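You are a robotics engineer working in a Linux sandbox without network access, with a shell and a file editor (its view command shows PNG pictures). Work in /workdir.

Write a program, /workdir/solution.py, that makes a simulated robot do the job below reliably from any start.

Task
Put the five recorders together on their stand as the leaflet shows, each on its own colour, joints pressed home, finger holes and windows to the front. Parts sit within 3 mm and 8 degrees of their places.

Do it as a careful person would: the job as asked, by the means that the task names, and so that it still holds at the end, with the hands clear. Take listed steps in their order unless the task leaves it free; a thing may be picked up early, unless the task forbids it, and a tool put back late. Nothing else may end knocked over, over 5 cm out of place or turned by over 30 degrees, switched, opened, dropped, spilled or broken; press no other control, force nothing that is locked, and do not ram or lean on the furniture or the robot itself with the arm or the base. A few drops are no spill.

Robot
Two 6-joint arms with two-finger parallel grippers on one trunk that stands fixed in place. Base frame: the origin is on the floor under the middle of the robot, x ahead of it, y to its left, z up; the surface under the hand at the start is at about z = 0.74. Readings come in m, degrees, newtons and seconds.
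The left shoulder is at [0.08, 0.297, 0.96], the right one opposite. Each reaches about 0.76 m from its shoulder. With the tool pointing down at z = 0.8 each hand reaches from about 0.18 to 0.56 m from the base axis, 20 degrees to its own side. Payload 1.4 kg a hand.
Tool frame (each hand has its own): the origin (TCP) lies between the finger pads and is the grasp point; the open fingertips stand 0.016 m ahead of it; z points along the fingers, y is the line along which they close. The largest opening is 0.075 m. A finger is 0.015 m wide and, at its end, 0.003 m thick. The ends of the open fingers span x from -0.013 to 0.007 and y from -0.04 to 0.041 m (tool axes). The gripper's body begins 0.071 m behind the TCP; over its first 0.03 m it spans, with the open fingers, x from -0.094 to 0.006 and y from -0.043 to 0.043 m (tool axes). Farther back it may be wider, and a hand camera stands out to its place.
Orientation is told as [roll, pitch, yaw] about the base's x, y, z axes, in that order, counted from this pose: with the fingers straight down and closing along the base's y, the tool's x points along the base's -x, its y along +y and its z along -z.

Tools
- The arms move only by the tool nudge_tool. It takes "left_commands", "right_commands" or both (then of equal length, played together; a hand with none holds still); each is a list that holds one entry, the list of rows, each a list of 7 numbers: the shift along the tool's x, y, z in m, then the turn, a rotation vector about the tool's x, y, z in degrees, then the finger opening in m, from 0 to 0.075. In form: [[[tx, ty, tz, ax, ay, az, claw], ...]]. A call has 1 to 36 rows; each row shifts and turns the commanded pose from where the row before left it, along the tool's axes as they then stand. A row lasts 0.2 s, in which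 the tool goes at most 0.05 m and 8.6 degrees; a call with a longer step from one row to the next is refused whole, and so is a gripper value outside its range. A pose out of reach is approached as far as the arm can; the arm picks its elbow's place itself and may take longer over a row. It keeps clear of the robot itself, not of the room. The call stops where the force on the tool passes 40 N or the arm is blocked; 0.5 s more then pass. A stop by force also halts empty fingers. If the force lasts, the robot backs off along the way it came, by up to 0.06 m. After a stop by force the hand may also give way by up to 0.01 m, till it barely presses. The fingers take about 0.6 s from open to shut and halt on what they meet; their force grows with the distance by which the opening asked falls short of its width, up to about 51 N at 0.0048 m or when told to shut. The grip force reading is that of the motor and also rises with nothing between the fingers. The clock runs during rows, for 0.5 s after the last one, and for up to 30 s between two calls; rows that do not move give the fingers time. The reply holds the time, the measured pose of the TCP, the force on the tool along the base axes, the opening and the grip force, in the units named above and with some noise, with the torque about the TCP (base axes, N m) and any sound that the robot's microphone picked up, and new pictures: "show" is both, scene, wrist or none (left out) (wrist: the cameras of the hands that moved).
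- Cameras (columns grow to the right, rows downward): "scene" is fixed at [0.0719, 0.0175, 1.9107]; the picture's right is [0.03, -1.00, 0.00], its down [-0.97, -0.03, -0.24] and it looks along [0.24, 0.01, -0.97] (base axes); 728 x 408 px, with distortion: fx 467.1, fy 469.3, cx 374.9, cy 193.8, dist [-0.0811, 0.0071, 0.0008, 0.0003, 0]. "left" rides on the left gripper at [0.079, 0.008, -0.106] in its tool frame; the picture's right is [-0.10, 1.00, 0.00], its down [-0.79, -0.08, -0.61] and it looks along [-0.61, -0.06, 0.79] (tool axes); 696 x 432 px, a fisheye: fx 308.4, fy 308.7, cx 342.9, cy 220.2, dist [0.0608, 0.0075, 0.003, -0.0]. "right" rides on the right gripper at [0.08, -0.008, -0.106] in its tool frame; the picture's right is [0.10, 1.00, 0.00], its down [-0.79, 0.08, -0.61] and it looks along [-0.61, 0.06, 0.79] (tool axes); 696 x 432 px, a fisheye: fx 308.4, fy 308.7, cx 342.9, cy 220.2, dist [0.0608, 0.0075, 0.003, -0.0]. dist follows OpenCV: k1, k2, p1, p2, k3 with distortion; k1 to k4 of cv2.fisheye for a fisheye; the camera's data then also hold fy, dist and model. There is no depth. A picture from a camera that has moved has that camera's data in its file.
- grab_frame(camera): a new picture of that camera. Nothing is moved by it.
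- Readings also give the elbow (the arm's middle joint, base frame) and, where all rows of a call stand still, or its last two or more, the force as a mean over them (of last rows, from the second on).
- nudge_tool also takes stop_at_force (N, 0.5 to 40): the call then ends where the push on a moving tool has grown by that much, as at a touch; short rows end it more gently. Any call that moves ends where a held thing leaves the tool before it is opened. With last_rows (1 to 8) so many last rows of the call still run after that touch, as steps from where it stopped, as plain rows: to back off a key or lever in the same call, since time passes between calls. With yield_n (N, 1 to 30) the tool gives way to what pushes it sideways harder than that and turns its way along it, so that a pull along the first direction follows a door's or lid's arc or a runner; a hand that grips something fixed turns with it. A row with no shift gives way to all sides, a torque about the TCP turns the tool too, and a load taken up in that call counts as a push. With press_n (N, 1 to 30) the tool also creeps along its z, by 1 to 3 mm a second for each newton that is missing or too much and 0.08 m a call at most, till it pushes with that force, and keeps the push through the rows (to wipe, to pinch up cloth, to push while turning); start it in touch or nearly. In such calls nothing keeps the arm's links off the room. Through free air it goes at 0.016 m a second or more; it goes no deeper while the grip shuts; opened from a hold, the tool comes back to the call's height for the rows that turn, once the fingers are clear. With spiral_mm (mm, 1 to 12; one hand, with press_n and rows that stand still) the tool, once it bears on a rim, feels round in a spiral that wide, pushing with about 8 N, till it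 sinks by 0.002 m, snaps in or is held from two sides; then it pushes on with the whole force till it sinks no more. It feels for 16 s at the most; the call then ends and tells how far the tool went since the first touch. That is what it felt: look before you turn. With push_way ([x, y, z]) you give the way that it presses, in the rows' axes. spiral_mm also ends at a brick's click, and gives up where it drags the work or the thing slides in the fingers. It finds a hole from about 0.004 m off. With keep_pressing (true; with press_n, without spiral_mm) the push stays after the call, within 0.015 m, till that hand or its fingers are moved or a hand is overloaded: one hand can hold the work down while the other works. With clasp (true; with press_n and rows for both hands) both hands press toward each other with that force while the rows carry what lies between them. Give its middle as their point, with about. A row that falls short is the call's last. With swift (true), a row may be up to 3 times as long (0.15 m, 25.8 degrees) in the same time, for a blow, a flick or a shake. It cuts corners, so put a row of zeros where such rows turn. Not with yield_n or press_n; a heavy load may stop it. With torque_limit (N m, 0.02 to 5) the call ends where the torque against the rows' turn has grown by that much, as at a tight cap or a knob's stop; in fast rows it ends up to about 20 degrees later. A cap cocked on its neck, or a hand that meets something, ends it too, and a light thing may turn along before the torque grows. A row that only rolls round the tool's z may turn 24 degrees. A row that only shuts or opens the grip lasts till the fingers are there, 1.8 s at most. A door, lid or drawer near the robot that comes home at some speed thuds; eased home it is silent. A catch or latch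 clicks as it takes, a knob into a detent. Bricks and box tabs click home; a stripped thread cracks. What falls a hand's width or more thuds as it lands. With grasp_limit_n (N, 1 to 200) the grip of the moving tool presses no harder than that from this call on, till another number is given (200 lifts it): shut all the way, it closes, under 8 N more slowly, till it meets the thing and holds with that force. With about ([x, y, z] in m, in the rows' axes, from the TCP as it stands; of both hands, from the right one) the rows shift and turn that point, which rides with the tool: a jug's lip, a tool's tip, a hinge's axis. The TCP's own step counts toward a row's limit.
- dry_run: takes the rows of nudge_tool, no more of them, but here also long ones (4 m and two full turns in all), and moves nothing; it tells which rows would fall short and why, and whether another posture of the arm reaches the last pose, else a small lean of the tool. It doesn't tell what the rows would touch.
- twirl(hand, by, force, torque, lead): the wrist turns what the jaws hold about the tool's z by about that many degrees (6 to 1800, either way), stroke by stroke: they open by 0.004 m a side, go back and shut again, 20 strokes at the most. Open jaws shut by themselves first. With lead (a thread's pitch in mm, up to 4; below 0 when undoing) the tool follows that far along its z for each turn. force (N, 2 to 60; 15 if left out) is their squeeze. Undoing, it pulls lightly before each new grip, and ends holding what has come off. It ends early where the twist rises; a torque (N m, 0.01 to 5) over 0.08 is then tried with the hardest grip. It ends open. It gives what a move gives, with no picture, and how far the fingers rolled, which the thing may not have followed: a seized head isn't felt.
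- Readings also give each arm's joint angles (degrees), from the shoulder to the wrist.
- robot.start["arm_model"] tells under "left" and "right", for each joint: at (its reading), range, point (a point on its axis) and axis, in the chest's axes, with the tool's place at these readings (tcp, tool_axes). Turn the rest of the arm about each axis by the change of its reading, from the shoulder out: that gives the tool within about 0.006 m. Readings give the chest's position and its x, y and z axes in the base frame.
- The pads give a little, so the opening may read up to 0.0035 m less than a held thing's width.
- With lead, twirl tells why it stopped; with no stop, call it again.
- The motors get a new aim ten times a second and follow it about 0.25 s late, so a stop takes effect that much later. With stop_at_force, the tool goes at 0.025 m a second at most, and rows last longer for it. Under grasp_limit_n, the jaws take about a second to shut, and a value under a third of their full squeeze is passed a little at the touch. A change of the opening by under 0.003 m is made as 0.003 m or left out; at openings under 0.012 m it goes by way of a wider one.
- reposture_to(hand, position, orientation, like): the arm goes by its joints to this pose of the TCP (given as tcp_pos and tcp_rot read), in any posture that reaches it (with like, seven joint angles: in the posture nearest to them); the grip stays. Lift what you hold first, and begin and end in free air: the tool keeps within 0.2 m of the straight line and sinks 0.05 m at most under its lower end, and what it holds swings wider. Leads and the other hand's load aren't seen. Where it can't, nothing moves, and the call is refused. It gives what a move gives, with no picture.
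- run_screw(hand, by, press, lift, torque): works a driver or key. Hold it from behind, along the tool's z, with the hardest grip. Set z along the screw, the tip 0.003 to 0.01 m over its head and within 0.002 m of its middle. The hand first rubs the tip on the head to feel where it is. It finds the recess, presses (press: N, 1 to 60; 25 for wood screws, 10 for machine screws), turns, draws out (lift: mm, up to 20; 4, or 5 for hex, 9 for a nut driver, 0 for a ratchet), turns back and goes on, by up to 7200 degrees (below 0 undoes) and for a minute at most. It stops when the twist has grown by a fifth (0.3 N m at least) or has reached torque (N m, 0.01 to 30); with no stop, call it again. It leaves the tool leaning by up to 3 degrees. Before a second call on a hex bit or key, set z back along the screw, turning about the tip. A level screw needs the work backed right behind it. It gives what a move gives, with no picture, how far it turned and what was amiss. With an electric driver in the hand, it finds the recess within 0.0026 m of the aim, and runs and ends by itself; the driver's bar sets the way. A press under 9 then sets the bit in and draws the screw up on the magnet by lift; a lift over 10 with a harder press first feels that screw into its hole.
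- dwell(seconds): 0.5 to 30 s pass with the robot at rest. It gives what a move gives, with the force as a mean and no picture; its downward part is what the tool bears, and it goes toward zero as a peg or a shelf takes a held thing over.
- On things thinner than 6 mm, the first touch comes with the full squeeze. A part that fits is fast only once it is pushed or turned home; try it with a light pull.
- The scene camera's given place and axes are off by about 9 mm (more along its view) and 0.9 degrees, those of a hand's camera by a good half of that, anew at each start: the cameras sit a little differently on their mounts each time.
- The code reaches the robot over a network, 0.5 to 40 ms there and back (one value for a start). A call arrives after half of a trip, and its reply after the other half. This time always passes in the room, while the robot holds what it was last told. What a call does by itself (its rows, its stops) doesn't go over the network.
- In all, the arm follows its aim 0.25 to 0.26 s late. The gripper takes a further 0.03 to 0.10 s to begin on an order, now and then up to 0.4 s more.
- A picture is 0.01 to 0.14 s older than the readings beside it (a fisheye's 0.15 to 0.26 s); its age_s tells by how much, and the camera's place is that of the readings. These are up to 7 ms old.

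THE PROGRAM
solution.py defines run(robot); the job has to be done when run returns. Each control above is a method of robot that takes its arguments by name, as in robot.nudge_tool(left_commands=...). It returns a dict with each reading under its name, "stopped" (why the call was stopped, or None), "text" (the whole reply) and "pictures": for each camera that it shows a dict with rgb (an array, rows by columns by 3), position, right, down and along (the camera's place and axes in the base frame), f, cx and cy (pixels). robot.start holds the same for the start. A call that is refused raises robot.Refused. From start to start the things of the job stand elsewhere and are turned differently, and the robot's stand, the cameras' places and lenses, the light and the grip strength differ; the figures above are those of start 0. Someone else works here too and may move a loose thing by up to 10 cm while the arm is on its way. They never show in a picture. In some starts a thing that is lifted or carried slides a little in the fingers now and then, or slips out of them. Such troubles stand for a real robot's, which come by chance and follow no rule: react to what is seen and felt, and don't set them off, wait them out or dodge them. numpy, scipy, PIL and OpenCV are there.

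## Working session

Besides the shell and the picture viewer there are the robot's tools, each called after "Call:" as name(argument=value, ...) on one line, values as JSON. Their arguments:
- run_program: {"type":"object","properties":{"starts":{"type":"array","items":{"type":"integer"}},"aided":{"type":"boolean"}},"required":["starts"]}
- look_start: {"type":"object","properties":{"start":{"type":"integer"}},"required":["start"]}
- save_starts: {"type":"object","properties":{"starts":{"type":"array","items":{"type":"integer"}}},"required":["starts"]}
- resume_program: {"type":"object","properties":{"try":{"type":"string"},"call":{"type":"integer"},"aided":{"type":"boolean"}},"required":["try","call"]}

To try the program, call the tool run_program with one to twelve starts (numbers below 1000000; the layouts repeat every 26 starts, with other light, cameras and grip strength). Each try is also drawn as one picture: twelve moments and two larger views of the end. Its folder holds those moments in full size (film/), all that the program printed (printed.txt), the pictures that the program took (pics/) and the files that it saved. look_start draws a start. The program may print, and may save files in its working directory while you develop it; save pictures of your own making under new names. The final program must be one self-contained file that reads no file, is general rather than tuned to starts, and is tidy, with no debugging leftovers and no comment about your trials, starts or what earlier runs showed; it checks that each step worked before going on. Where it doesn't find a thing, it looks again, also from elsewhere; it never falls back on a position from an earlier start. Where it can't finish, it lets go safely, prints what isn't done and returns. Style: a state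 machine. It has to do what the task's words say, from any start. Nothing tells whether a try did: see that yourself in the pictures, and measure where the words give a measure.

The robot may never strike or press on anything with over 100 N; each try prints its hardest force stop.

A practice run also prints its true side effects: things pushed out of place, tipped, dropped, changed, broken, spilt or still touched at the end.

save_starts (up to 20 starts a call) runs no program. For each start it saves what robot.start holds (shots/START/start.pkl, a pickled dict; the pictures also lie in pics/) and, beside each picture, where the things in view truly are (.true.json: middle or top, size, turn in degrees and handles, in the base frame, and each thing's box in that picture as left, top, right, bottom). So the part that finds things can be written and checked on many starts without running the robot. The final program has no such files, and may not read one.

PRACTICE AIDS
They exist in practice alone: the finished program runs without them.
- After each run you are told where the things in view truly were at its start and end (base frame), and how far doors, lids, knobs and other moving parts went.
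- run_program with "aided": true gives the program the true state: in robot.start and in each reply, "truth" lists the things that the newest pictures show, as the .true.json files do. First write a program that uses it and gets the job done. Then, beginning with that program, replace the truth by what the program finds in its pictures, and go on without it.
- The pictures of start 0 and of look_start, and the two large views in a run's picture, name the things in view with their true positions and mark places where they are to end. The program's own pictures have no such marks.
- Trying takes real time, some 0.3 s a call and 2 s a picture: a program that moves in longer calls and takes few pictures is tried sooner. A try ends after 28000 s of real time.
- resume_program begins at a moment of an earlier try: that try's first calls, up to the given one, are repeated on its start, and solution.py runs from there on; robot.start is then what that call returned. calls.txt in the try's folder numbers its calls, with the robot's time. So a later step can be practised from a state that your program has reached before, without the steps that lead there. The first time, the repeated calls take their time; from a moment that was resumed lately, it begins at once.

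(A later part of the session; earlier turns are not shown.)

```bash
cd /workdir && cat src/55_room.py src/60_plan.py src/70_pilot.py
```

```text
# ---------------------------------------------------------------- free space

AMPLE = 0.035                                                     # gaps beyond this are not measured
BERTH = 0.022                                                     # gap kept on the way
WARINESS = 0.02                                                   # more gap, kept from the other arm
COARSE = (ARM_GROUPS > 1) | (np.arange(len(ARM_GROUPS)) % 5 == 0)  # enough balls for a rough look


class Room:
    """The free space round one arm, with what it holds and with the other arm if that is given."""

    def __init__(self, scene, arm, rival=None, without=(), to_come=(), wariness=WARINESS):
        self.arm, self.scene = arm, scene
        self.solids = [*scene.fixtures.values(), *to_come] + [
            part.solid for part in scene.known if part.holder is not arm and part not in without]
        self.load, self.radii = np.zeros((0, 3)), ARM_RADII
        for part in scene.known:
            if part.holder is arm and part not in without:
                heights = np.linspace(0.008, part.shape.length - 0.008, 9)
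                self.load = carry(part.place, np.outer(heights, Z))
                self.radii = np.r_[ARM_RADII, part.shape.radius_at(heights) + 0.002]
        self.rival = rival and np.column_stack([rival.balls(rival.angles, rival.width), ARM_RADII])[COARSE]
        self.wariness = wariness
        self.column = Solid(frame(arm.shoulder - 0.04 * Z), 0.08 * Z, 0.05)

    def balls(self, angles, opening):
        return np.concatenate([self.arm.balls(angles, opening), carry(self.arm.pose(angles), self.load)], -2)

    def gaps(self, balls):
        """The free gap round each ball, for each of several postures."""
        gaps = np.full(balls.shape[:2], AMPLE)
        radii, low, high = np.broadcast_to(self.radii, gaps.shape), balls.min((0, 1)), balls.max((0, 1))
        reach = AMPLE + self.radii.max()
        for solid in self.solids:
            if solid.near(np.clip(solid.pose[:3, 3], low, high), reach):
                near = solid.near(balls, reach)
                gaps[near] = np.minimum(gaps[near], solid.distance(balls[near]) - radii[near])
        if self.rival is not None:
            to_rival = (cdist(self.rival[:, :3], balls.reshape(-1, 3)) - self.rival[:, 3:]).min(0)
            gaps = np.minimum(gaps, to_rival.reshape(gaps.shape) - radii - self.wariness)
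        outer = np.r_[np.flatnonzero(COARSE & np.isin(ARM_GROUPS, (0, 1, 4))), len(ARM_RADII):gaps.shape[1]]
        to_arm = np.linalg.norm(balls[:, outer, None] - balls[:, None, np.flatnonzero(ARM_GROUPS == 7)], axis=-1)
        to_self = np.minimum(to_arm.min(-1) - ARM_RADII[-1], self.column.distance(balls[:, outer]))
        gaps[:, outer] = np.minimum(gaps[:, outer], to_self - self.radii[outer])
        return gaps

    def cost(self, angles, opening, least, plenty):
        """What speaks against each of these postures, given the least and an ample gap for each ball."""
        cost = self.arm.strain(angles)
        able = np.isfinite(cost)
        if able.any():
            balls = self.balls(angles[able], np.broadcast_to(opening, able.shape)[able, None, None])
            cost[able] += shortfall(self.gaps(balls), least, plenty).max(-1)
        return cost

    def route(self, goal, opening):
        """Joint angles by way of which the arm gets to a posture, if need be back along its trail; or None."""
        ends = np.array([self.arm.angles, goal])
        end_balls = self.balls(ends, opening)
        end_gaps = self.gaps(end_balls)

        def travel(a, b):
            return (np.abs(a - b) * [0.55, 0.55, 0.45, 0.25, 0.2, 0.1]).sum(-1)

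        def clear(postures, berth):
            balls = self.balls(postures, opening)
            eased = end_gaps[:, None] - 0.002 + 10 * berth * np.linalg.norm(balls - end_balls[:, None], axis=-1)
            return (self.gaps(balls) >= np.minimum(eased.min(0), berth)).all()

        def free(a, b, berth):
            way = np.linspace(a, b, int(travel(a, b) / 0.02) + 3)
            return outreach(way).min() > 0.04 and clear(way[::-5], berth) and clear(way, berth)

        def branches(node, berth):
            lifts = DICE.normal([0, 0, 1], [0.4, 0.4, 0], (8, 3)) * DICE.uniform(0, 0.45, (8, 1)) ** 2
            backs = DICE.normal([0, 0, -0.02, 0, 0, 0], [0, 0, 0.03, 0.12, 0.12, 0.12], (8, 6))
            swings = DICE.normal([0, -0.3, 0, 0, 0, 0], [0.3, 0.25, 0.35, 0.35, 0.3, 0.3], (8, 6))
            lifted = self.arm.solve(frame(lifts) @ self.arm.pose(node) @ twist(backs))
            vias = DICE.permutation([*lifted, *node + swings])
            vias = vias[(self.arm.margin(vias) > 4 * DEG) & (vias[:, 2] > 20 * DEG)]
            return [via for via in vias[:4] if free(node, via, berth)]

        # Two trees of paths, one from each end, grow till they meet; the gap kept shrinks if that takes long.
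        if free(*ends, BERTH):
            return [goal]
        trees = [[[end]] for end in ends]
        for side, berth in zip(itertools.cycle((0, 1)), BERTH * np.minimum(np.linspace(1.25, 0.4, 240), 1)):
            path = trees[side][int(len(trees[side]) * DICE.random() ** 2)]
            for via in branches(path[-1], berth):
                trees[side].append(path + [via])
                rest = min(trees[1 - side], key=lambda other: travel(via, other[-1]) + 0.4 * other[-1][1])
                if free(via, rest[-1], berth):
                    way, route = (path + [via] + rest[::-1])[::1 - 2 * side], []
                    while len(way) > 1:
                        way = way[next(i for i in range(len(way) - 1, 0, -1) if i == 1 or free(way[0], way[i], berth)):]
                        route.append(way[0])
                    return route
        way = [ends[0], *self.arm.trail, goal]
        return way[1:] if all(free(a, b, BERTH / 4) for a, b in zip(way, way[1:])) else None

    def vantages(self, points, distance, appeal, others):
        """Postures from which the camera sees these points, best first; appeal rates the ways from them to the eye."""
        arm, middle, count = self.arm, points.mean(0), 9000
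        ways = (turn(2, DICE.uniform(-np.pi, np.pi, count)) @ turn(1, -DICE.uniform(0, 1.2, count) ** 2))[..., 0]
        ranges = distance * np.exp(DICE.uniform(-0.1, 0.7, count))
        across = unit(np.cross(ways, DICE.normal([0, 0, -0.8], 1, (count, 3))))
        aside = twist(DICE.uniform([0, 0, 0, -0.45, -0.5, 0], [0, 0, 0, -0.15, 0.5, 0], (count, 6)))
        cameras = frame(middle + ways * ranges[:, None], np.stack([across, np.cross(across, ways), -ways], -1)) @ aside
        angles = arm.solve(cameras @ inverse(arm.mount))
        cost = 2 * np.log(ranges / distance) - appeal(ways) + 0.05 * np.abs(angles - arm.angles).sum(1)
        cost += 2 * np.maximum(-arm.sign * angles[:, 0] - 30 * DEG, 0)
        best = np.argsort(cost + arm.strain(angles))[:400]
        angles, cameras = angles[best], cameras[best]
        cost = cost[best] + self.cost(angles, AJAR, BERTH, AMPLE)
        column, row = np.moveaxis(fisheye(carry(inverse(cameras), points), arm.lens) - arm.lens[2:4], -1, 0)
        seen = (np.abs(row) < 200) & (np.hypot(row, column) < 300) & (row < 1.1 * np.abs(column) - 75)
        rays = cameras[:, None, :3, 3] - points
        beads = [(*part.point(share), part.solid.radius) for part in others for share in np.arange(0.1, 1, 0.2)]
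        for *spot, radius in [*self.rival, *beads]:
            share = np.clip(((spot - points) * rays).sum(-1) / (rays ** 2).sum(-1), 0, 1)
            seen &= np.linalg.norm(points + share[..., None] * rays - spot, axis=-1) > radius + 0.004
        for solid in self.scene.fixtures.values():
            seen &= (solid.distance(points + np.geomspace(0.06, 0.9, 8)[:, None, None, None] * rays) > 0).all(0)
        cost += 5 * (1 - seen.mean(1))
        return [(cost[i], arm, angles[i]) for i in np.argsort(cost)[:4] if np.isfinite(cost[i])]


# ------------------------------------------------------------------ planning

TURNS = np.arange(36) * 10 * DEG
LEANS = np.r_[-140:-70:10, -70:-45:5, -45:30:15, 30:80:5, 80:141:10] * DEG
GRIP_SHARES = {"foot": (0.85,), "body": (0.52, 0.66, 0.8), "head": (0.27, 0.38, 0.55, 0.72)}
STOPOVER = {"foot": 0.0, "body": 0.6, "head": np.inf}             # cost of letting go of a part on its mate
STANDOFF = 0.055                                                  # from where the hand looks before it takes hold
HEADROOM = 0.02                                                   # over the height at which a part comes free
PRESS = 30.0                                                      # N that a posture must be able to give
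BLIND = 6.0                                                       # cost of joining a head whose window is not sure
AWKWARD = 1.15                                                    # cost from which a loose part is hard to take
LEAST_GAP = np.select([ARM_RADII < 0.0035, ARM_GROUPS < 2, ARM_GROUPS < 5], [0.0, 0.002, 0.003], 0.008)


@dataclass(eq=False)
class Station:
    """Where a part can be set down."""
    pose: np.ndarray
    cost: float = 0.0                 # of using it as a stop on the way
    depth: float = 0.0                # how far the part sinks onto a peg or into a joint
    mate: Part = None
    graze: float = 0.0                # by how much the least gaps may be cut


@dataclass(eq=False)
class Move:
    """One spell in one hand."""
    part: Part
    arm: Arm
    grasp: np.ndarray                 # the tool's pose in the part's axes
    opening: float
    source: Station
    target: Station
    last: bool                        # whether it leaves the part in its place, facing front
    cost: float                       # of this and all later moves of the part


def grasps_of(part, shares, leans, skews, shorts):
    """Tool poses in a part's axes: so far up it, leaning along it, askew to it and short of its axis."""
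    share, lean, skew, short = np.array(list(itertools.product(shares, leans, skews, shorts))).T
    axes = turn(0, skew) @ hand_axes(0.0, lean)
    tools = frame(np.outer(share * part.shape.length, Z), axes) @ frame(np.outer(-short, Z))
    bulk = HAND[HAND_SIDE == 0]
    return tools[(part.solid.distance(carry(part.pose @ tools, bulk[:, :3])) - bulk[:, 3]).min(1) > 0.004]


class Planner:
    """Finds the cheapest chain of grasps that brings a part to its place."""

    def __init__(self, scene, arms, part, shunned=(), to_come=()):
        self.scene, self.arms, self.part, self.shunned = scene, arms, part, shunned
        self.rooms = [Room(scene, arm, without=[part]) for arm in arms]
        self.later_rooms = [Room(scene, arm, without=[part], to_come=to_come) for arm in arms]
        mate = scene.mate(part)
        stopover = 0.0 if part.joined else STOPOVER[part.kind]
        self.goal = Station(scene.due_pose(part), stopover, mate.shape.length - mate.shape.nest, mate)
        peg = scene.fixtures.get(f"peg of the {part}")
        on_peg = peg is not None and peg.distance(part.point(0)) < 0.005
        self.source = Station(part.pose, depth=self.goal.depth if scene.seated(part) else BOARD_PEG * on_peg)
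        short = 0.0 if part.upright else max(0.0185 - part.point(0.6)[2] + part.bottom, 0.0)
        self.use(grasps_of(part, GRIP_SHARES[part.kind], LEANS, [0.0], [short]))

    def use(self, tools):
        """Takes these grasps, each in all turns round the part, as those to choose from."""
        self.grasps = frame(rotation=turn(2, TURNS)) @ tools[:, None]
        self.heights, self.leans = tools[:, 2, 3], np.arctan2(-tools[:, 2, 0], -tools[:, 2, 2])
        self.skews, self.shorts = np.abs(tools[:, 2, 1]), np.linalg.norm(tools[:, :2, 3], axis=1)
        self.openings = 2 * self.part.shape.radius + np.minimum(0.024 - 2 * self.shorts, 0.018) + 0.035 * self.skews

    def costs(self, station, rooms):
        """What speaks against each grasp, for each arm, with the part at a station."""
        tools, costs = station.pose @ self.grasps, []
        for room in rooms:
            cost = np.where((tools[..., 2, 2] < 0.2) & (np.abs(tools[..., 2, 1]) < 0.7), 0.0, np.inf)
            for poses, least in [(tools, LEAST_GAP), (tools @ frame(-STANDOFF / 2 * Z), LEAST_GAP),
                                 (tools @ frame(-STANDOFF * Z), LEAST_GAP + 0.004),
                                 (frame((station.depth + HEADROOM) * Z) @ tools, LEAST_GAP + 0.002)]:
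                able = np.nonzero(np.isfinite(cost))
                angles = room.arm.solve(poses[able])
                more = room.cost(angles, self.openings[able[0]], least - station.graze, least + 0.014)
                cost[able] = np.maximum(cost[able], more)
            able = np.nonzero(np.isfinite(cost))
            if len(able[0]) and PLATE.distance(station.pose[:3, 3]) < 0.25:
                cost[able] += self.plate_cost(room.arm, station, tools[able])
            if len(able[0]) and station.mate and not self.part.joined:
                cost[able] += self.joining_cost(room.arm, station, tools[able], self.leans[able[0]])
            for arm, tool in self.shunned:
                unlike = (((tools - tool) * [1, 1, 1, 12]) ** 2).sum((-1, -2))
                cost += 0.7 * np.exp(-unlike / 0.3) * (arm is room.arm)
            costs.append(cost)
        return np.array(costs) + self.wobble(station)[:, None]

    def wobble(self, station):
        """A cost for grasps that hold the part unsteadily or show little of it to the camera."""
        cost = self.skews + 4 * self.skews ** 2 + 100 * np.maximum(self.shorts - 0.005, 0)
        if station.pose[2, 2] < 0.9:
            return 0.5 * cost + 0.3 * np.abs(self.heights / self.part.shape.length - 0.45)
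        cost += 0.4 * (self.leans < 0) + 0.3 * (self.leans < 20 * DEG) + np.where(self.skews > 0.2, 9, 0)
        if self.part.kind == "head":
            to_ring = 0.7 * self.part.shape.length - self.heights
            on_ring = to_ring * (np.sin(self.leans) - 0.9 * np.cos(self.leans)) < 0.019
            cost += (on_ring & (self.leans > 0) | (to_ring < 0.01)) * (0.8 if station.mate else 0.1)
        return cost

    def plate_cost(self, arm, station, tools):
        """A cost for poses in which the base plate hides the part, or from which the robot holds back.

        It reckons with open fingers, at the place that its motors tell.
        """
        eyes = carry(tools @ frame(-STANDOFF * Z), arm.mount[:3, 3])
        balls = carry(frame(arm.shoulder) @ inverse(arm.base), arm.balls(arm.reading_at(arm.solve(tools)), WIDEST))
        gaps = (PLATE.distance(balls) - ARM_RADII - 0.008 * (ARM_GROUPS < 2)).min(-1)
        hidden = ~over_plate(eyes, carry(station.pose, 0.3 * self.part.shape.length * Z))
        return np.maximum(1 - gaps / 0.012, 0) ** 2 + 1.5 * hidden

    def joining_cost(self, arm, station, tools, leans):
        """A cost for postures in which the part's lower end is hard to see, to steer or to press."""
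        angles = arm.solve(tools)
        rates = arm.rates(angles, np.broadcast_to(station.pose[:3, 3], (len(angles), 3)))
        cost = shortfall(np.linalg.svd(rates[..., [1, 3, 4]])[1][:, -1], 0.025, 0.1)
        beyond = carry(inverse(tools @ arm.mount), station.pose[:3, 3] - 0.02 * Z)
        cost += 0.6 * (np.abs(fisheye(beyond, arm.lens)[:, 1] - 100) > 92)
        if self.part.kind != "foot":
            cost += shortfall(joint_margin(arm.aim_to_push(angles, -PRESS * Z)), 2 * DEG, 8 * DEG)
            cost += 0.5 * np.sin(leans) ** 4
        return cost

    def table_stations(self):
        """Free places on the table on which the part can stand, and those on which it can lie."""
        part, spots = self.part, self.scene.table_spots
        solids = [solid for solid in self.rooms[0].solids if solid is not self.scene.fixtures["table"]]
        clear = np.min([solid.distance(spots + z * Z) for solid in solids for z in (0.012, 0.06)], axis=0)
        handy = np.min([np.abs(np.linalg.norm((spots - arm.shoulder)[:, :2], axis=1) - 0.38) for arm in self.arms], 0)
        merit = np.minimum(clear, 0.11) - 0.2 * handy - 0.06 * np.linalg.norm(spots - part.point(0.5), axis=1)
        merit[clear < 0.04] = -np.inf
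        standing, lying = [], []
        while np.isfinite(merit.max()) and len(standing) < 9:
            best = merit.argmax()
            cost = 1.5 * (part.kind == "body") + shortfall(clear[best], 0.03, 0.07)
            standing.append(Station(frame(spots[best]), cost + 0.1))
            if abs(part.pose[2, 2]) < 0.4 and clear[best] > part.shape.length / 2 + 0.015 and len(lying) < 24:
                level = turn(0, np.pi / 2) @ turn(2, np.arctan2(part.pose[2, 0], part.pose[2, 1]))
                middles = frame(spots[best] + part.shape.radius * Z, turn(2, AROUND[::6]) @ level)
                lying += [Station(pose, 0.3) for pose in middles @ frame(-part.shape.length / 2 * Z)]
            merit[np.linalg.norm(spots - spots[best], axis=1) < 0.09] = -np.inf
        return standing, lying

    def add_makeshift_grasps(self):
        """Adds the best of the shallow and skewed grasps that will do to bring a part nearer."""
        part, usual, leans = self.part, self.grasps[:, 0], np.r_[35:66:5, 115:146:5] * DEG
        if part.upright:
            self.use(grasps_of(part, GRIP_SHARES[part.kind], np.arange(50, 80, 2) * DEG, [0.0], (0.005, 0.009)))
        else:
            self.use(grasps_of(part, (0.13, 0.3, 0.5, 0.62, 0.72, 0.8), np.r_[leans, -leans],
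                               np.arange(-30, 31, 15) * DEG, (0.002, 0.006, 0.01)))
        if self.costs(self.source, self.rooms).min() > 1.5 * AWKWARD:
            self.source.graze = 0.002
        ranks = np.argsort(self.costs(self.source, self.rooms).min((0, 2)))
        self.use(np.concatenate([usual, self.grasps[ranks[:12], 0]]))

    def taking(self):
        """What speaks against each grasp as the first one."""
        if self.part.holder:
            self.use(np.concatenate([self.grasps[:, 0], inverse(self.part.place)[None]]))
            cost = np.full((len(self.arms),) + self.grasps.shape[:2], np.inf)
            cost[self.arms.index(self.part.holder), -1, 0] = 0
            return cost
        if not self.scene.seated(self.part) and self.costs(self.source, self.rooms).min() > AWKWARD:
            self.add_makeshift_grasps()
        return self.costs(self.source, self.rooms)

    def plan(self, to_table=False):
        """The first move of the cheapest chain, or None."""
        taking = self.taking()
        costs = {self.goal: self.costs(self.goal, self.later_rooms)}
        if self.part.upright and not self.part.holder and not self.scene.seated(self.part):
            costs[self.source] = self.costs(self.source, self.later_rooms)
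        move = self.search(taking, costs, to_table)
        if np.isfinite(taking.min()) and not self.part.joined and not self.scene.cover(self.part):
            for stations, enough in zip(self.table_stations(), (2.2, 6.0)):
                if move.cost > enough:
                    costs.update({station: self.costs(station, self.later_rooms) for station in stations})
                    move = self.search(taking, costs, to_table)
        return move if np.isfinite(move.cost) else None

    def plan_to_let_go(self):
        """A move that only brings the held part down on the table, as nearly flat or upright as may be."""
        part, arm, opening = self.part, self.part.holder, self.openings[0]
        spots = np.array([station.pose[:3, 3] for station in self.table_stations()[0]])
        axes = hand_axes(*DICE.uniform([-2, 0, -2], [2, 1.5, 2], (500, 3)).T) @ part.place[:3, :3]
        lows = (part.shape.rings @ axes[:, 2].T).min((0, 1))
        poses = frame(spots[:, None] - np.c_[axes[:, :2, 2] * part.shape.length / 2, lows], axes).reshape(-1, 4, 4)
        cost = 10 * np.abs(np.sin(2 * np.arccos(poses[:, 2, 2]))) + 10 * (poses[:, 2, 2] < -0.5)
        for back in (0, STANDOFF):
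            angles = arm.solve(poses @ inverse(part.place) @ frame(-back * Z))
            cost += self.rooms[self.arms.index(arm)].cost(angles, opening, LEAST_GAP, AMPLE)
        return Move(part, arm, inverse(part.place), opening, self.source, Station(poses[cost.argmin()]), False, np.inf)

    def blindness(self, pose):
        """A cost for taking a head to its goal from a pose in which its window is hard to see, or may roll away."""
        if self.part.kind != "head" or self.part.joined:
            return 0.0
        return max(pose[0, 0], 0) if pose[2, 2] > 0.9 else BLIND

    def search(self, taking, costs, to_table):
        """Works back from the goal to what it costs to finish from each grasp; picks the first move by that."""
        part, last = self.part, costs[self.goal]
        stops = [(replace(station, pose=station.pose @ frame(rotation=turn(2, angle))), np.roll(cost, -step, -1))
                 for station, cost in costs.items() if np.isfinite(cost.min() + station.cost)
                 for step, angle in enumerate(TURNS if station.pose[2, 2] > 0.9 else [0.0])]
        options = []
        for _ in range(3):
            onward = np.min([cost for _, cost in options], axis=0, initial=np.inf)
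            rests = [(cost + np.minimum(onward, last + self.blindness(stop.pose))).min() for stop, cost in stops]
            options = [(stop, cost + stop.cost + 1 + rest) for (stop, cost), rest in zip(stops, rests)]
        options.append((self.goal, last + BLIND * (part.kind == "head" and not (part.sure or part.joined))))
        options = [(stop, taking + cost + (np.inf if to_table and stop.mate else 0)) for stop, cost in options]
        target, cost = min(options, key=lambda option: option[1].min())
        side, row, step = np.unravel_index(cost.argmin(), cost.shape)
        return Move(part, self.arms[side], self.grasps[row, step], self.openings[row], self.source, target,
                    target is self.goal, cost.min())


# ------------------------------------------------------------ getting around

PARK = (0.25, 0.56, 1.06, 30, 35, 0)


class Pilot:
    """Takes the arms from place to place, clear of everything known."""

    def __init__(self, rig, scene):
        self.rig, self.scene = rig, scene
        self.unknown = []                                         # room in which a missing part may be
        self.last = None                                          # the arm that moved last

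    def room(self, arm, wariness=WARINESS):
        return Room(self.scene, arm, self.rig.other(arm), to_come=self.unknown, wariness=wariness)

    def go(self, arm, angles, opening):
        """Tells whether the arm has got to these joint angles."""
        within_reach = arm.margin(angles) > 2 * DEG
        for wariness in WARINESS * np.arange(1, 4):
            route = within_reach and self.room(arm, wariness).route(angles, max(opening, arm.width))
            if not route:
                break
            arm.opening, self.last = opening, arm
            with suppress(Baulk):
                self.rig.glide({arm: route})
                return True
        return False

    def park(self, *arms):
        for arm in sorted(arms, key=lambda arm: arm is not self.last):
            if np.abs(arm.angles - arm.posture(*PARK)).max() > 3 * DEG and not self.go(arm, arm.posture(*PARK), AJAR):
                raise Hitch(f"the {arm.side} arm has no free way back")

    def reach(self, arm, tool, opening):
        """Brings a hand to a pose, with the other one out of the way."""
        self.park(self.rig.other(arm))
        if not self.go(arm, arm.solve(tool), opening):
            raise Hitch("there is no free way there")

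    def post(self, arms, points, distance, appeal, parts):
        """Brings the camera of one of these arms to where it sees some points of some parts; returns that arm."""
        others = [other for other in self.scene.known if other not in parts]
        found = [each for arm in arms
                 for each in self.room(arm, 1.5 * WARINESS).vantages(np.array(points), distance, appeal, others)]
        for _, arm, angles in sorted(found, key=lambda each: each[0]):
            if self.go(arm, angles, AJAR):
                return arm
        raise Hitch("there is no place to look from")

    def confront(self, arms, parts):
        """Posts a camera in front of the holes or windows of some parts."""
        points = [carry(part.pose, [part.shape.radius, 0, height + 0.005 * side]) for part in parts
                  for height in part.shape.marks[[0, len(part.shape.marks) // 2], 0] for side in (-1, 1)]
        return self.post(arms, points, 0.16, lambda ways: 5 * ways @ parts[0].pose[:3, 0], parts)

    def look_round(self, middle):
        """Views of a stretch of the table from three sides."""
        points, views = middle + 0.03 * Z + 0.1 * turn(2, AROUND[::6])[..., 0], []

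        def appeal(ways):
            return 2 * ways[:, 2] - sum(3 * np.maximum(ways @ unit(view.eye - middle), 0) ** 6 for view in views)

        for _ in range(3):
            arm = self.post(self.rig.arms, points, 0.3, appeal, [])
            views += self.rig.look(arm)
            self.park(arm)
        return views
```

```bash
cd /workdir && cat src/80_job.py
```

```text
# ------------------------------------------------------------- state machine

# Poses of the left hand to look from: x, y, z, heading, lean, roll. The right hand does the round the other way.
ROUND = [(0.25, 0.6, 1.0, 0, 50, 20), (0.25, 0.6, 1.0, -10, 20, 30), (0.55, 0.55, 1.05, -20, 50, 30),
         (0.45, 0.6, 1.0, -30, 50, 0), (0.5, 0.35, 1.0, -60, 50, 30), (0.45, 0.15, 1.0, -80, 20, 10),
         (0.5, 0.15, 1.05, 20, 30, -10), (0.4, 0.2, 1.0, 50, 30, -30), (0.3, 0.15, 1.0, 30, 10, -10),
         (0.2, 0.15, 1.0, 0, 50, -10), (0.45, 0.15, 1.0, 30, 50, 0), (0.2, 0.15, 1.0, -30, 40, 20),
         (0.2, 0.25, 1.0, -50, 30, 20)]
STRETCH = [(0.25, 0.5, 1.0, 0, 10, -30), (0.55, 0.15, 1.05, -50, 90, -80), (0.45, 0.25, 1.05, 0, 80, 30),
           (0.55, 0.25, 1.1, 20, 90, 60), (0.5, 0.1, 1.2, -70, 70, -60), (0.5, 0.3, 1.0, -60, 50, -100),
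           (0.5, 0.1, 1.05, -70, 80, -30), PARK]
PATIENCE = 20                                                     # plans and hitches spent on a part in one stage


class Job:
    """Each state is a method that returns the next state."""

    def __init__(self, robot):
        self.rig, self.scene = Rig(robot), Scene()
        self.pilot = Pilot(self.rig, self.scene)
        self.tours = [[arm.posture(*stop) for stop in ROUND[::arm.sign] + STRETCH] for arm in self.rig.arms]
        self.views, self.points = [], None
        stages = [("head", self.foresee), ("foot", self.plan), ("head", self.foresee), ("body", self.plan),
                  ("head", self.plan), ("head", self.review), ("foot", self.plan), ("body", self.plan),
                  ("head", self.plan)]
        self.agenda = [(self.scene.of_kind(kind), state) for kind, state in stages]
        self.part, self.move, self.missing = None, None, []
        self.effort, self.shunned = Counter(), defaultdict(list)
        self.reached_in = False                                   # whether the fingers are beside a resting part

    def run(self, state):
        while state:
            state = self.step(state)

    def step(self, state):
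        try:
            return state()
        except (Hitch, ValueError, self.rig.robot.Refused) as hitch:
            print(f"{state.__name__} ({self.part or 'table'}): {hitch}")
            self.effort[self.part] += 1
            if self.part is None:
                return self.calibrate if self.effort[None] < 3 else self.report
            return self.recover if self.effort[self.part] < 2 * PATIENCE else self.report

    def calibrate(self):
        """Looks at the table from all round, and learns from that how arms and cameras truly stand."""
        arms, self.views = self.rig.arms, []
        higher = np.eye(6)[1] * -2 * DEG * self.effort[None]
        for arm in arms:
            arm.opening = AJAR
        for stops in zip(*self.tours):
            self.rig.glide({arm: [stop + higher] for arm, stop in zip(arms, stops)})
            self.views += self.rig.look(*arms)
        self.points = calibrate(arms, self.views)
        for arm in arms:
            balance_colours(arm, self.views)
        return self.survey

    def survey(self):
        """Finds the things, levels the model on them, and finds them once more."""
        scene, views = self.scene, self.views
        for _ in range(2):
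            votes = Votes(views)
            scene.find_leaflet(self.points)
            scene.find_stand(votes, views)
            scene.find(scene.pieces, votes, views)
            motion = scene.slope()
            self.points = carry(motion, self.points)
            for arm in self.rig.arms:
                arm.base = motion @ arm.base
            for view in views:
                view.place(motion @ view.pose)
            for part in scene.known:
                part.place = motion @ part.place
        self.missing = [part for part in scene.pieces if part.place is None]
        if len(self.missing) > 3:
            raise Hitch("too few parts are seen")
        scene.find_supports()
        for part in scene.known:
            face(part, scene.nearest(part, views, 10), scene.besides(part))
        self.views = []
        return self.select

    def select(self):
        """Turns to the next part, in the leaflet's order."""
        scene = self.scene
        if self.missing:
            self.part = self.missing[0]
            return self.locate
        for parts, state in self.agenda:
            while parts:
                self.part = part = parts[0]
                if part.place is not None and self.effort[part] < PATIENCE and (state != self.plan or scene.due(part)):
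                    return state
                del self.effort[parts.pop(0)]
        return self.finish

    @property
    def queue(self):
        """The parts that are left in the present stage."""
        return next(parts for parts, _ in self.agenda if parts)

    def foresee(self):
        """Plans to bring a head nearer now if the growing recorders would bar the way to it."""
        scene, part = self.scene, self.part
        to_come = [replace(other, place=scene.due_pose(other)).solid for other in scene.pieces if other is not part]
        planner = Planner(scene, self.rig.arms, part, self.shunned[part], to_come)
        move = planner.costs(planner.source, planner.later_rooms).min() > AWKWARD and planner.plan(to_table=True)
        if move and self.effort[part] < PATIENCE / 3:
            self.move = move
            self.effort[part] += 1
            return self.approach
        self.queue.pop(0)
        return self.select

    def plan(self):
        """Chooses the part's next move; a part that can't be taken yet waits for the others of its kind."""
        part, queue = self.part, self.queue
        self.effort[part] += 1
        planner = Planner(self.scene, self.rig.arms, part, self.shunned[part])
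        move = self.effort[part] <= PATIENCE and planner.plan() or part.holder and planner.plan_to_let_go()
        if move:
            self.move = move
            return self.transport if part.holder else self.approach
        self.effort[part] += PATIENCE // 4
        queue.append(queue.pop(0))
        return self.select

    def approach(self):
        """Brings the open hand close, and makes sure that things are as planned for."""
        part, move, arm = self.part, self.move, self.move.arm
        fault = self.scene.fault(part)
        self.pilot.reach(arm, part.pose @ move.grasp @ frame(-STANDOFF * Z), move.opening)
        if not self.take_stock(self.rig.look(arm)):
            self.shunned[part].append((arm, part.pose @ move.grasp))
            return self.select
        shift, turned = distance(move.source.pose @ move.grasp, part.pose @ move.grasp)
        slack = np.clip(0.0015 * self.effort[part], 0.006, 0.015)
        as_planned = shift < slack and (turned < 24 * slack or not part.faced) and self.scene.fault(part) == fault
        return self.grasp if as_planned and not self.missing else self.select

    def take_stock(self, views):
        """Updates the part at hand from new views, and notes what is missing; tells whether the part is seen."""
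        scene, part = self.scene, self.part
        found = scene.sight(part, views)
        self.missing = [other for other in scene.gone(views) if other is not part]
        if found:
            scene.face_stack(part, views)
        elif scene.nearest(part, views):
            self.missing.insert(0, part)
        return found

    def grasp(self):
        part, move, arm = self.part, self.move, self.move.arm
        tool = part.pose @ frame(rotation=turn(2, yaw(inverse(part.pose) @ move.source.pose))) @ move.grasp
        self.reached_in, self.rig.heard = True, ""
        self.rig.close_in(arm, tool)
        self.rig.jaws(arm, 0.0)
        if arm.width < 2 * part.shape.radius_at(move.grasp[2, 3]) - 0.005:
            raise Hitch("the fingers have missed it")
        for each in self.scene.stack(part):
            each.place, each.holder, each.sure = inverse(arm.tool) @ each.place, arm, each.sure and each.upright
        if self.is_stuck():
            return self.press
        return self.twist if part.upright and distance(move.source.pose, move.target.pose)[0] < 0.012 else self.lift

    def target_tool(self, height=0.0):
        """The tool's pose that holds the part at this height over its target."""
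        part, move = self.part, self.move
        pose = move.target.pose @ frame(rotation=turn(2, yaw(move.grasp @ part.place)))
        if move.target.mate:
            due = self.scene.due_pose(part)
            pose = due if move.last and part.faced else frame(due[:3, 3], pose[:3, :3])
        return frame(height * Z) @ pose @ inverse(part.place)

    def plan_is_stale(self):
        """Whether the part lies in the fingers too differently from what the move was planned for."""
        arm, (shift, turned) = self.move.arm, distance(self.move.grasp, inverse(self.part.place))
        angles = arm.solve(np.array([self.target_tool(), self.target_tool(self.move.target.depth + HEADROOM)]))
        if not self.part.faced:
            turned = np.linalg.norm(self.move.grasp[2, :3] - self.part.place[:3, 2])
        return shift > 0.008 or turned > 14 * DEG or arm.margin(angles).min() < 3 * DEG

    def is_to_be_pressed(self):
        return self.move.last and self.part.kind != "foot" and not self.part.joined

    def is_stuck(self):
        """Whether the part is a head so far down its tenon that it would take the body along if moved."""
        part, scene = self.part, self.scene
        return (part.kind == "head" and not part.joined and scene.seated(part)
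                and scene.off_nest(part)[2] < 0.85 * self.move.target.depth)

    def twist(self):
        """Turns the part where it stands, as far as there is room for."""
        part, move, arm = self.part, self.move, self.move.arm
        angle = wrap(yaw(self.target_tool() @ inverse(arm.tool)))
        tools = about(part.point(0), np.linspace(0, angle, int(abs(angle) / (4 * DEG)) + 2)) @ arm.tool
        room = Room(self.scene, arm, self.rig.other(arm), without=self.scene.stack(part))
        free = [np.isfinite(room.cost(arm.solve(tools @ frame(-back * Z)), move.opening, LEAST_GAP - 0.001, AMPLE))
                for back in (0, STANDOFF)]
        end = max(np.flatnonzero(np.cumprod(free[0]) * free[1]), default=0)
        if end:
            way = [*frame(0.003 * Z) @ tools[:end + 1], frame(-0.001 * Z) @ tools[end]]
            self.rig.follow(arm, arm.solve(np.array(way)))
        if end < len(tools) - 1:
            self.shunned[part].append((arm, tools[-1]))
            return self.release
        return self.match if self.is_to_be_pressed() else self.release

    def lift(self):
        """Raises the part till it is free, however it has slid in the fingers."""
        part, arm, source = self.part, self.move.arm, self.move.source
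        free = part.bottom + source.depth
        for _ in range(3):
            self.rig.slide(arm, frame((free + HEADROOM - part.bottom) * Z) @ arm.tool, 0.008)
            self.scene.gauge(part, self.rig.look(arm))
            if part.bottom > free + HEADROOM / 4:
                break
        return self.plan if self.plan_is_stale() else self.transport

    def transport(self):
        target, self.reached_in = self.move.target, False
        self.pilot.reach(self.move.arm, self.target_tool(target.depth + HEADROOM), 0.0)
        self.reached_in = True
        return self.align if target.mate else self.set_down

    def set_down(self):
        """Stands or lays the part on the table, to take it anew."""
        part, arm = self.part, self.move.arm
        if np.isfinite(self.move.cost):
            self.scene.gauge(part, self.rig.look(arm))
            if self.plan_is_stale():
                return self.plan
        self.rig.slide(arm, self.target_tool(HOVER), 0.005)
        self.rig.follow(arm, [arm.levelled(arm.angles, part.place[:3, 3], part.point(0)[2] - drop)
                              for drop in np.linspace(0, part.bottom - TABLE + 0.002, 4)[1:]])
        return self.release

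    def align(self):
        """Lines the part up over its mate, seen by its own hand's camera and from the side by the other."""
        part, arm, target = self.part, self.move.arm, self.move.target
        mate, mouth = target.mate, target.mate.point(1)
        side = unit(np.cross(Z, carry(arm.tool, arm.mount[:3, 3]) - mouth))

        def appeal(ways):
            return 2.5 * np.abs(ways @ side) - ways[:, 2] + 1.5 * np.minimum(ways @ mate.pose[:3, 0], 0.6)

        points = mouth + np.outer([-0.04, -0.02, 0, 0.01, 0.02, 0.04], Z)
        self.pilot.post([self.rig.other(arm)], points, 0.18, appeal, [part, mate])
        for _ in range(6):
            self.scene.gauge(part, self.rig.look(*self.rig.arms), mate)
            if self.plan_is_stale():
                return self.plan
            tip, mouth, hover = part.place[:3, 3], mate.point(1), self.target_tool(target.depth + HOVER)
            shift, turned = distance(arm.tool, hover)
            if shift > 0.008 or turned > 2.5 * DEG:
                self.rig.slide(arm, hover, 0.005)
            elif np.linalg.norm(arm.landing(tip, mouth[2])[0] - mouth) < 0.001:
                return self.insert
            self.rig.trim(arm, tip, mouth)
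        raise Hitch("it doesn't come into line")

    def insert(self):
        """Lowers the part into its mate, as far as it goes freely."""
        part, arm, target = self.part, self.move.arm, self.move.target
        self.rig.lower(arm, part.place[:3, 3], target.mate.point(1)[2] - 0.005)
        if part.kind == "head":
            self.scene.gauge(part, self.rig.look(*self.rig.arms), target.mate)
            if self.scene.off_nest(part)[2] > target.depth - 0.001:
                raise Hitch("it has missed the tenon")
            return self.press
        self.pilot.park(self.rig.other(arm))
        target.mate.sure = False                                  # the rubbing may spin it
        self.rig.slide(arm, self.target_tool(-0.0015 if part.kind == "foot" else 0.001), 0.004)
        if self.scene.off_nest(part)[2] > 0.005:
            raise Hitch("it doesn't slide on")
        return self.match if self.is_to_be_pressed() else self.release

    def match(self):
        """Makes sure that the holes are in line across the joint, before it is pressed."""
        part, arm, mate = self.part, self.move.arm, self.move.target.mate
        self.pilot.confront([self.rig.other(arm)], [mate, part])
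        for slack in np.array([2, 3, 4, 6]) * DEG:
            views = self.rig.look(*self.rig.arms)
            for each in (part, mate):
                self.scene.face_stack(each, views)
            if not mate.sure:
                mate.faced = False
                self.queue.insert(0, mate)
            if not (part.faced and mate.faced):
                break
            if abs(wrap(yaw(part.pose) - yaw(mate.pose))) < slack:
                return self.press
            if self.plan_is_stale():
                break
            self.rig.slide(arm, self.target_tool(0.003))
        self.pilot.park(self.rig.other(arm))
        return self.release

    def press(self):
        """Presses harder step by step, holding the part in line, till the joint snaps home."""
        arm, tool, aside = self.move.arm, self.target_tool(), np.zeros(3)
        self.pilot.park(self.rig.other(arm))
        for force in np.arange(6, PRESS + 5, 4):
            drift = (arm.tool - tool)[:3, 3] * [1, 1, 0]
            if "snap" in self.rig.heard or np.linalg.norm(drift) > 0.012:
                break
            aside -= 200 * drift
            self.rig.push(arm, tool, aside - force * Z)
        self.rig.push(arm, tool, np.zeros(3), 8)
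        if "snap" not in self.rig.heard:
            self.shunned[self.part].append((arm, tool))
        return self.release

    def release(self):
        part, arm = self.part, self.move.arm
        part.joined |= "snap" in self.rig.heard and part.kind != "foot"
        self.scene.let_go(part)
        self.rig.jaws(arm, self.move.opening)
        if self.reached_in:
            self.reached_in = False
            self.rig.slide(arm, arm.tool @ frame(-STANDOFF * Z))
        return self.check

    def check(self):
        """Looks whether the part has stayed where it was put."""
        part = self.part
        self.take_stock(self.rig.look(self.move.arm))
        matters = self.move.last or not part.faced or part.kind == "head" and part.upright
        return self.inspect if matters and not part.sure and not self.missing else self.select

    def inspect(self):
        """Looks at the part from the side on which its holes or window should be; at a head till that is seen."""
        part = self.part
        self.pilot.park(*self.rig.arms)
        self.take_stock(self.rig.look(self.pilot.confront(self.rig.arms, self.scene.stack(part))))
        if part.kind != "head" or part.sure or self.missing:
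            return self.select
        self.effort[part] += 1
        return self.inspect if self.effort[part] % 4 else self.select

    def review(self):
        """Goes over the finished recorders once more."""
        self.queue.pop(0)
        return self.inspect if self.scene.seated(self.part) else self.select

    def locate(self):
        """Looks for a missing part: first round where it was, then all over the table."""
        scene, part = self.scene, self.missing.pop(0)
        middles = [np.array([x, y, TABLE]) for x in (0.62, 0.33) for y in (-0.42, 0.42, 0)]
        haunts, span = [], 1.0
        if part.place is not None:
            middles.insert(0, part.point(0.5) * [1, 1, 0] + TABLE * Z)
            haunts, span = [part.place, scene.due_pose(part)], 0.12
        self.pilot.park(*self.rig.arms)
        self.pilot.unknown = [Solid(frame(middles[0]), (span, span, part.shape.length + BOARD_SIZE[2]))]
        try:
            for middle in middles:
                if scene.retrieve(part, haunts, middle, self.pilot.look_round(middle)):
                    break
        finally:
            self.pilot.unknown = []
        return self.select

    def recover(self):
        """Gets back to a known state after a hitch."""
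        scene, part, move = self.scene, self.part, self.move
        if move is None or move.part is not part:
            return self.select
        arm = move.arm
        if not part.holder:
            self.shunned[part].append((arm, move.source.pose @ move.grasp))
            return self.release if self.reached_in else self.select
        if arm.width < part.shape.radius and not (part.joined or scene.seated(part)):
            return self.lose
        if arm.width < part.shape.radius or part.joined or "snap" in self.rig.heard:
            return self.release
        if self.effort[part] > 1.5 * PATIENCE:
            return self.abandon
        mouth = scene.mate(part).point(1)
        self.shunned[part].append((arm, self.target_tool()))
        if self.is_stuck():
            return self.release
        if np.linalg.norm((part.point(0) - mouth)[:2]) < 0.02:
            self.rig.slide(arm, frame(max(mouth[2] + HEADROOM - part.bottom, 0) * Z) @ arm.tool, 0.008)
        return self.plan

    def lose(self):
        """Notes that the part has left the fingers, and must be sought below."""
        part, self.reached_in = self.part, False
        part.place, part.holder = frame((TABLE - part.bottom) * Z) @ part.pose, None
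        self.missing.insert(0, part)
        return self.select

    def abandon(self):
        """Lowers a part that can't be taken anywhere as far as there is room, to let go of it there."""
        arm, self.reached_in = self.move.arm, True
        room, tools = Room(self.scene, arm), frame(np.outer(np.arange(0, -0.4, -0.004), Z)) @ arm.tool
        angles = arm.solve(tools)
        gaps = room.gaps(room.balls(np.nan_to_num(angles), arm.width)).min(1)
        free = (gaps >= min(gaps[0], 0)) & (arm.margin(angles) > 2 * DEG)
        with suppress(Hitch):
            self.rig.slide(arm, tools[max(np.cumprod(free).sum() - 1, 0)], 0.006)
        return self.release

    def finish(self):
        self.pilot.park(*self.rig.arms)
        return self.report

    def report(self):
        for part in self.scene.pieces:
            if self.scene.fault(part):
                print(f"Not done: the {part} {self.scene.fault(part)}")


def run(robot):
    job = Job(robot)
    job.run(job.calibrate)
```

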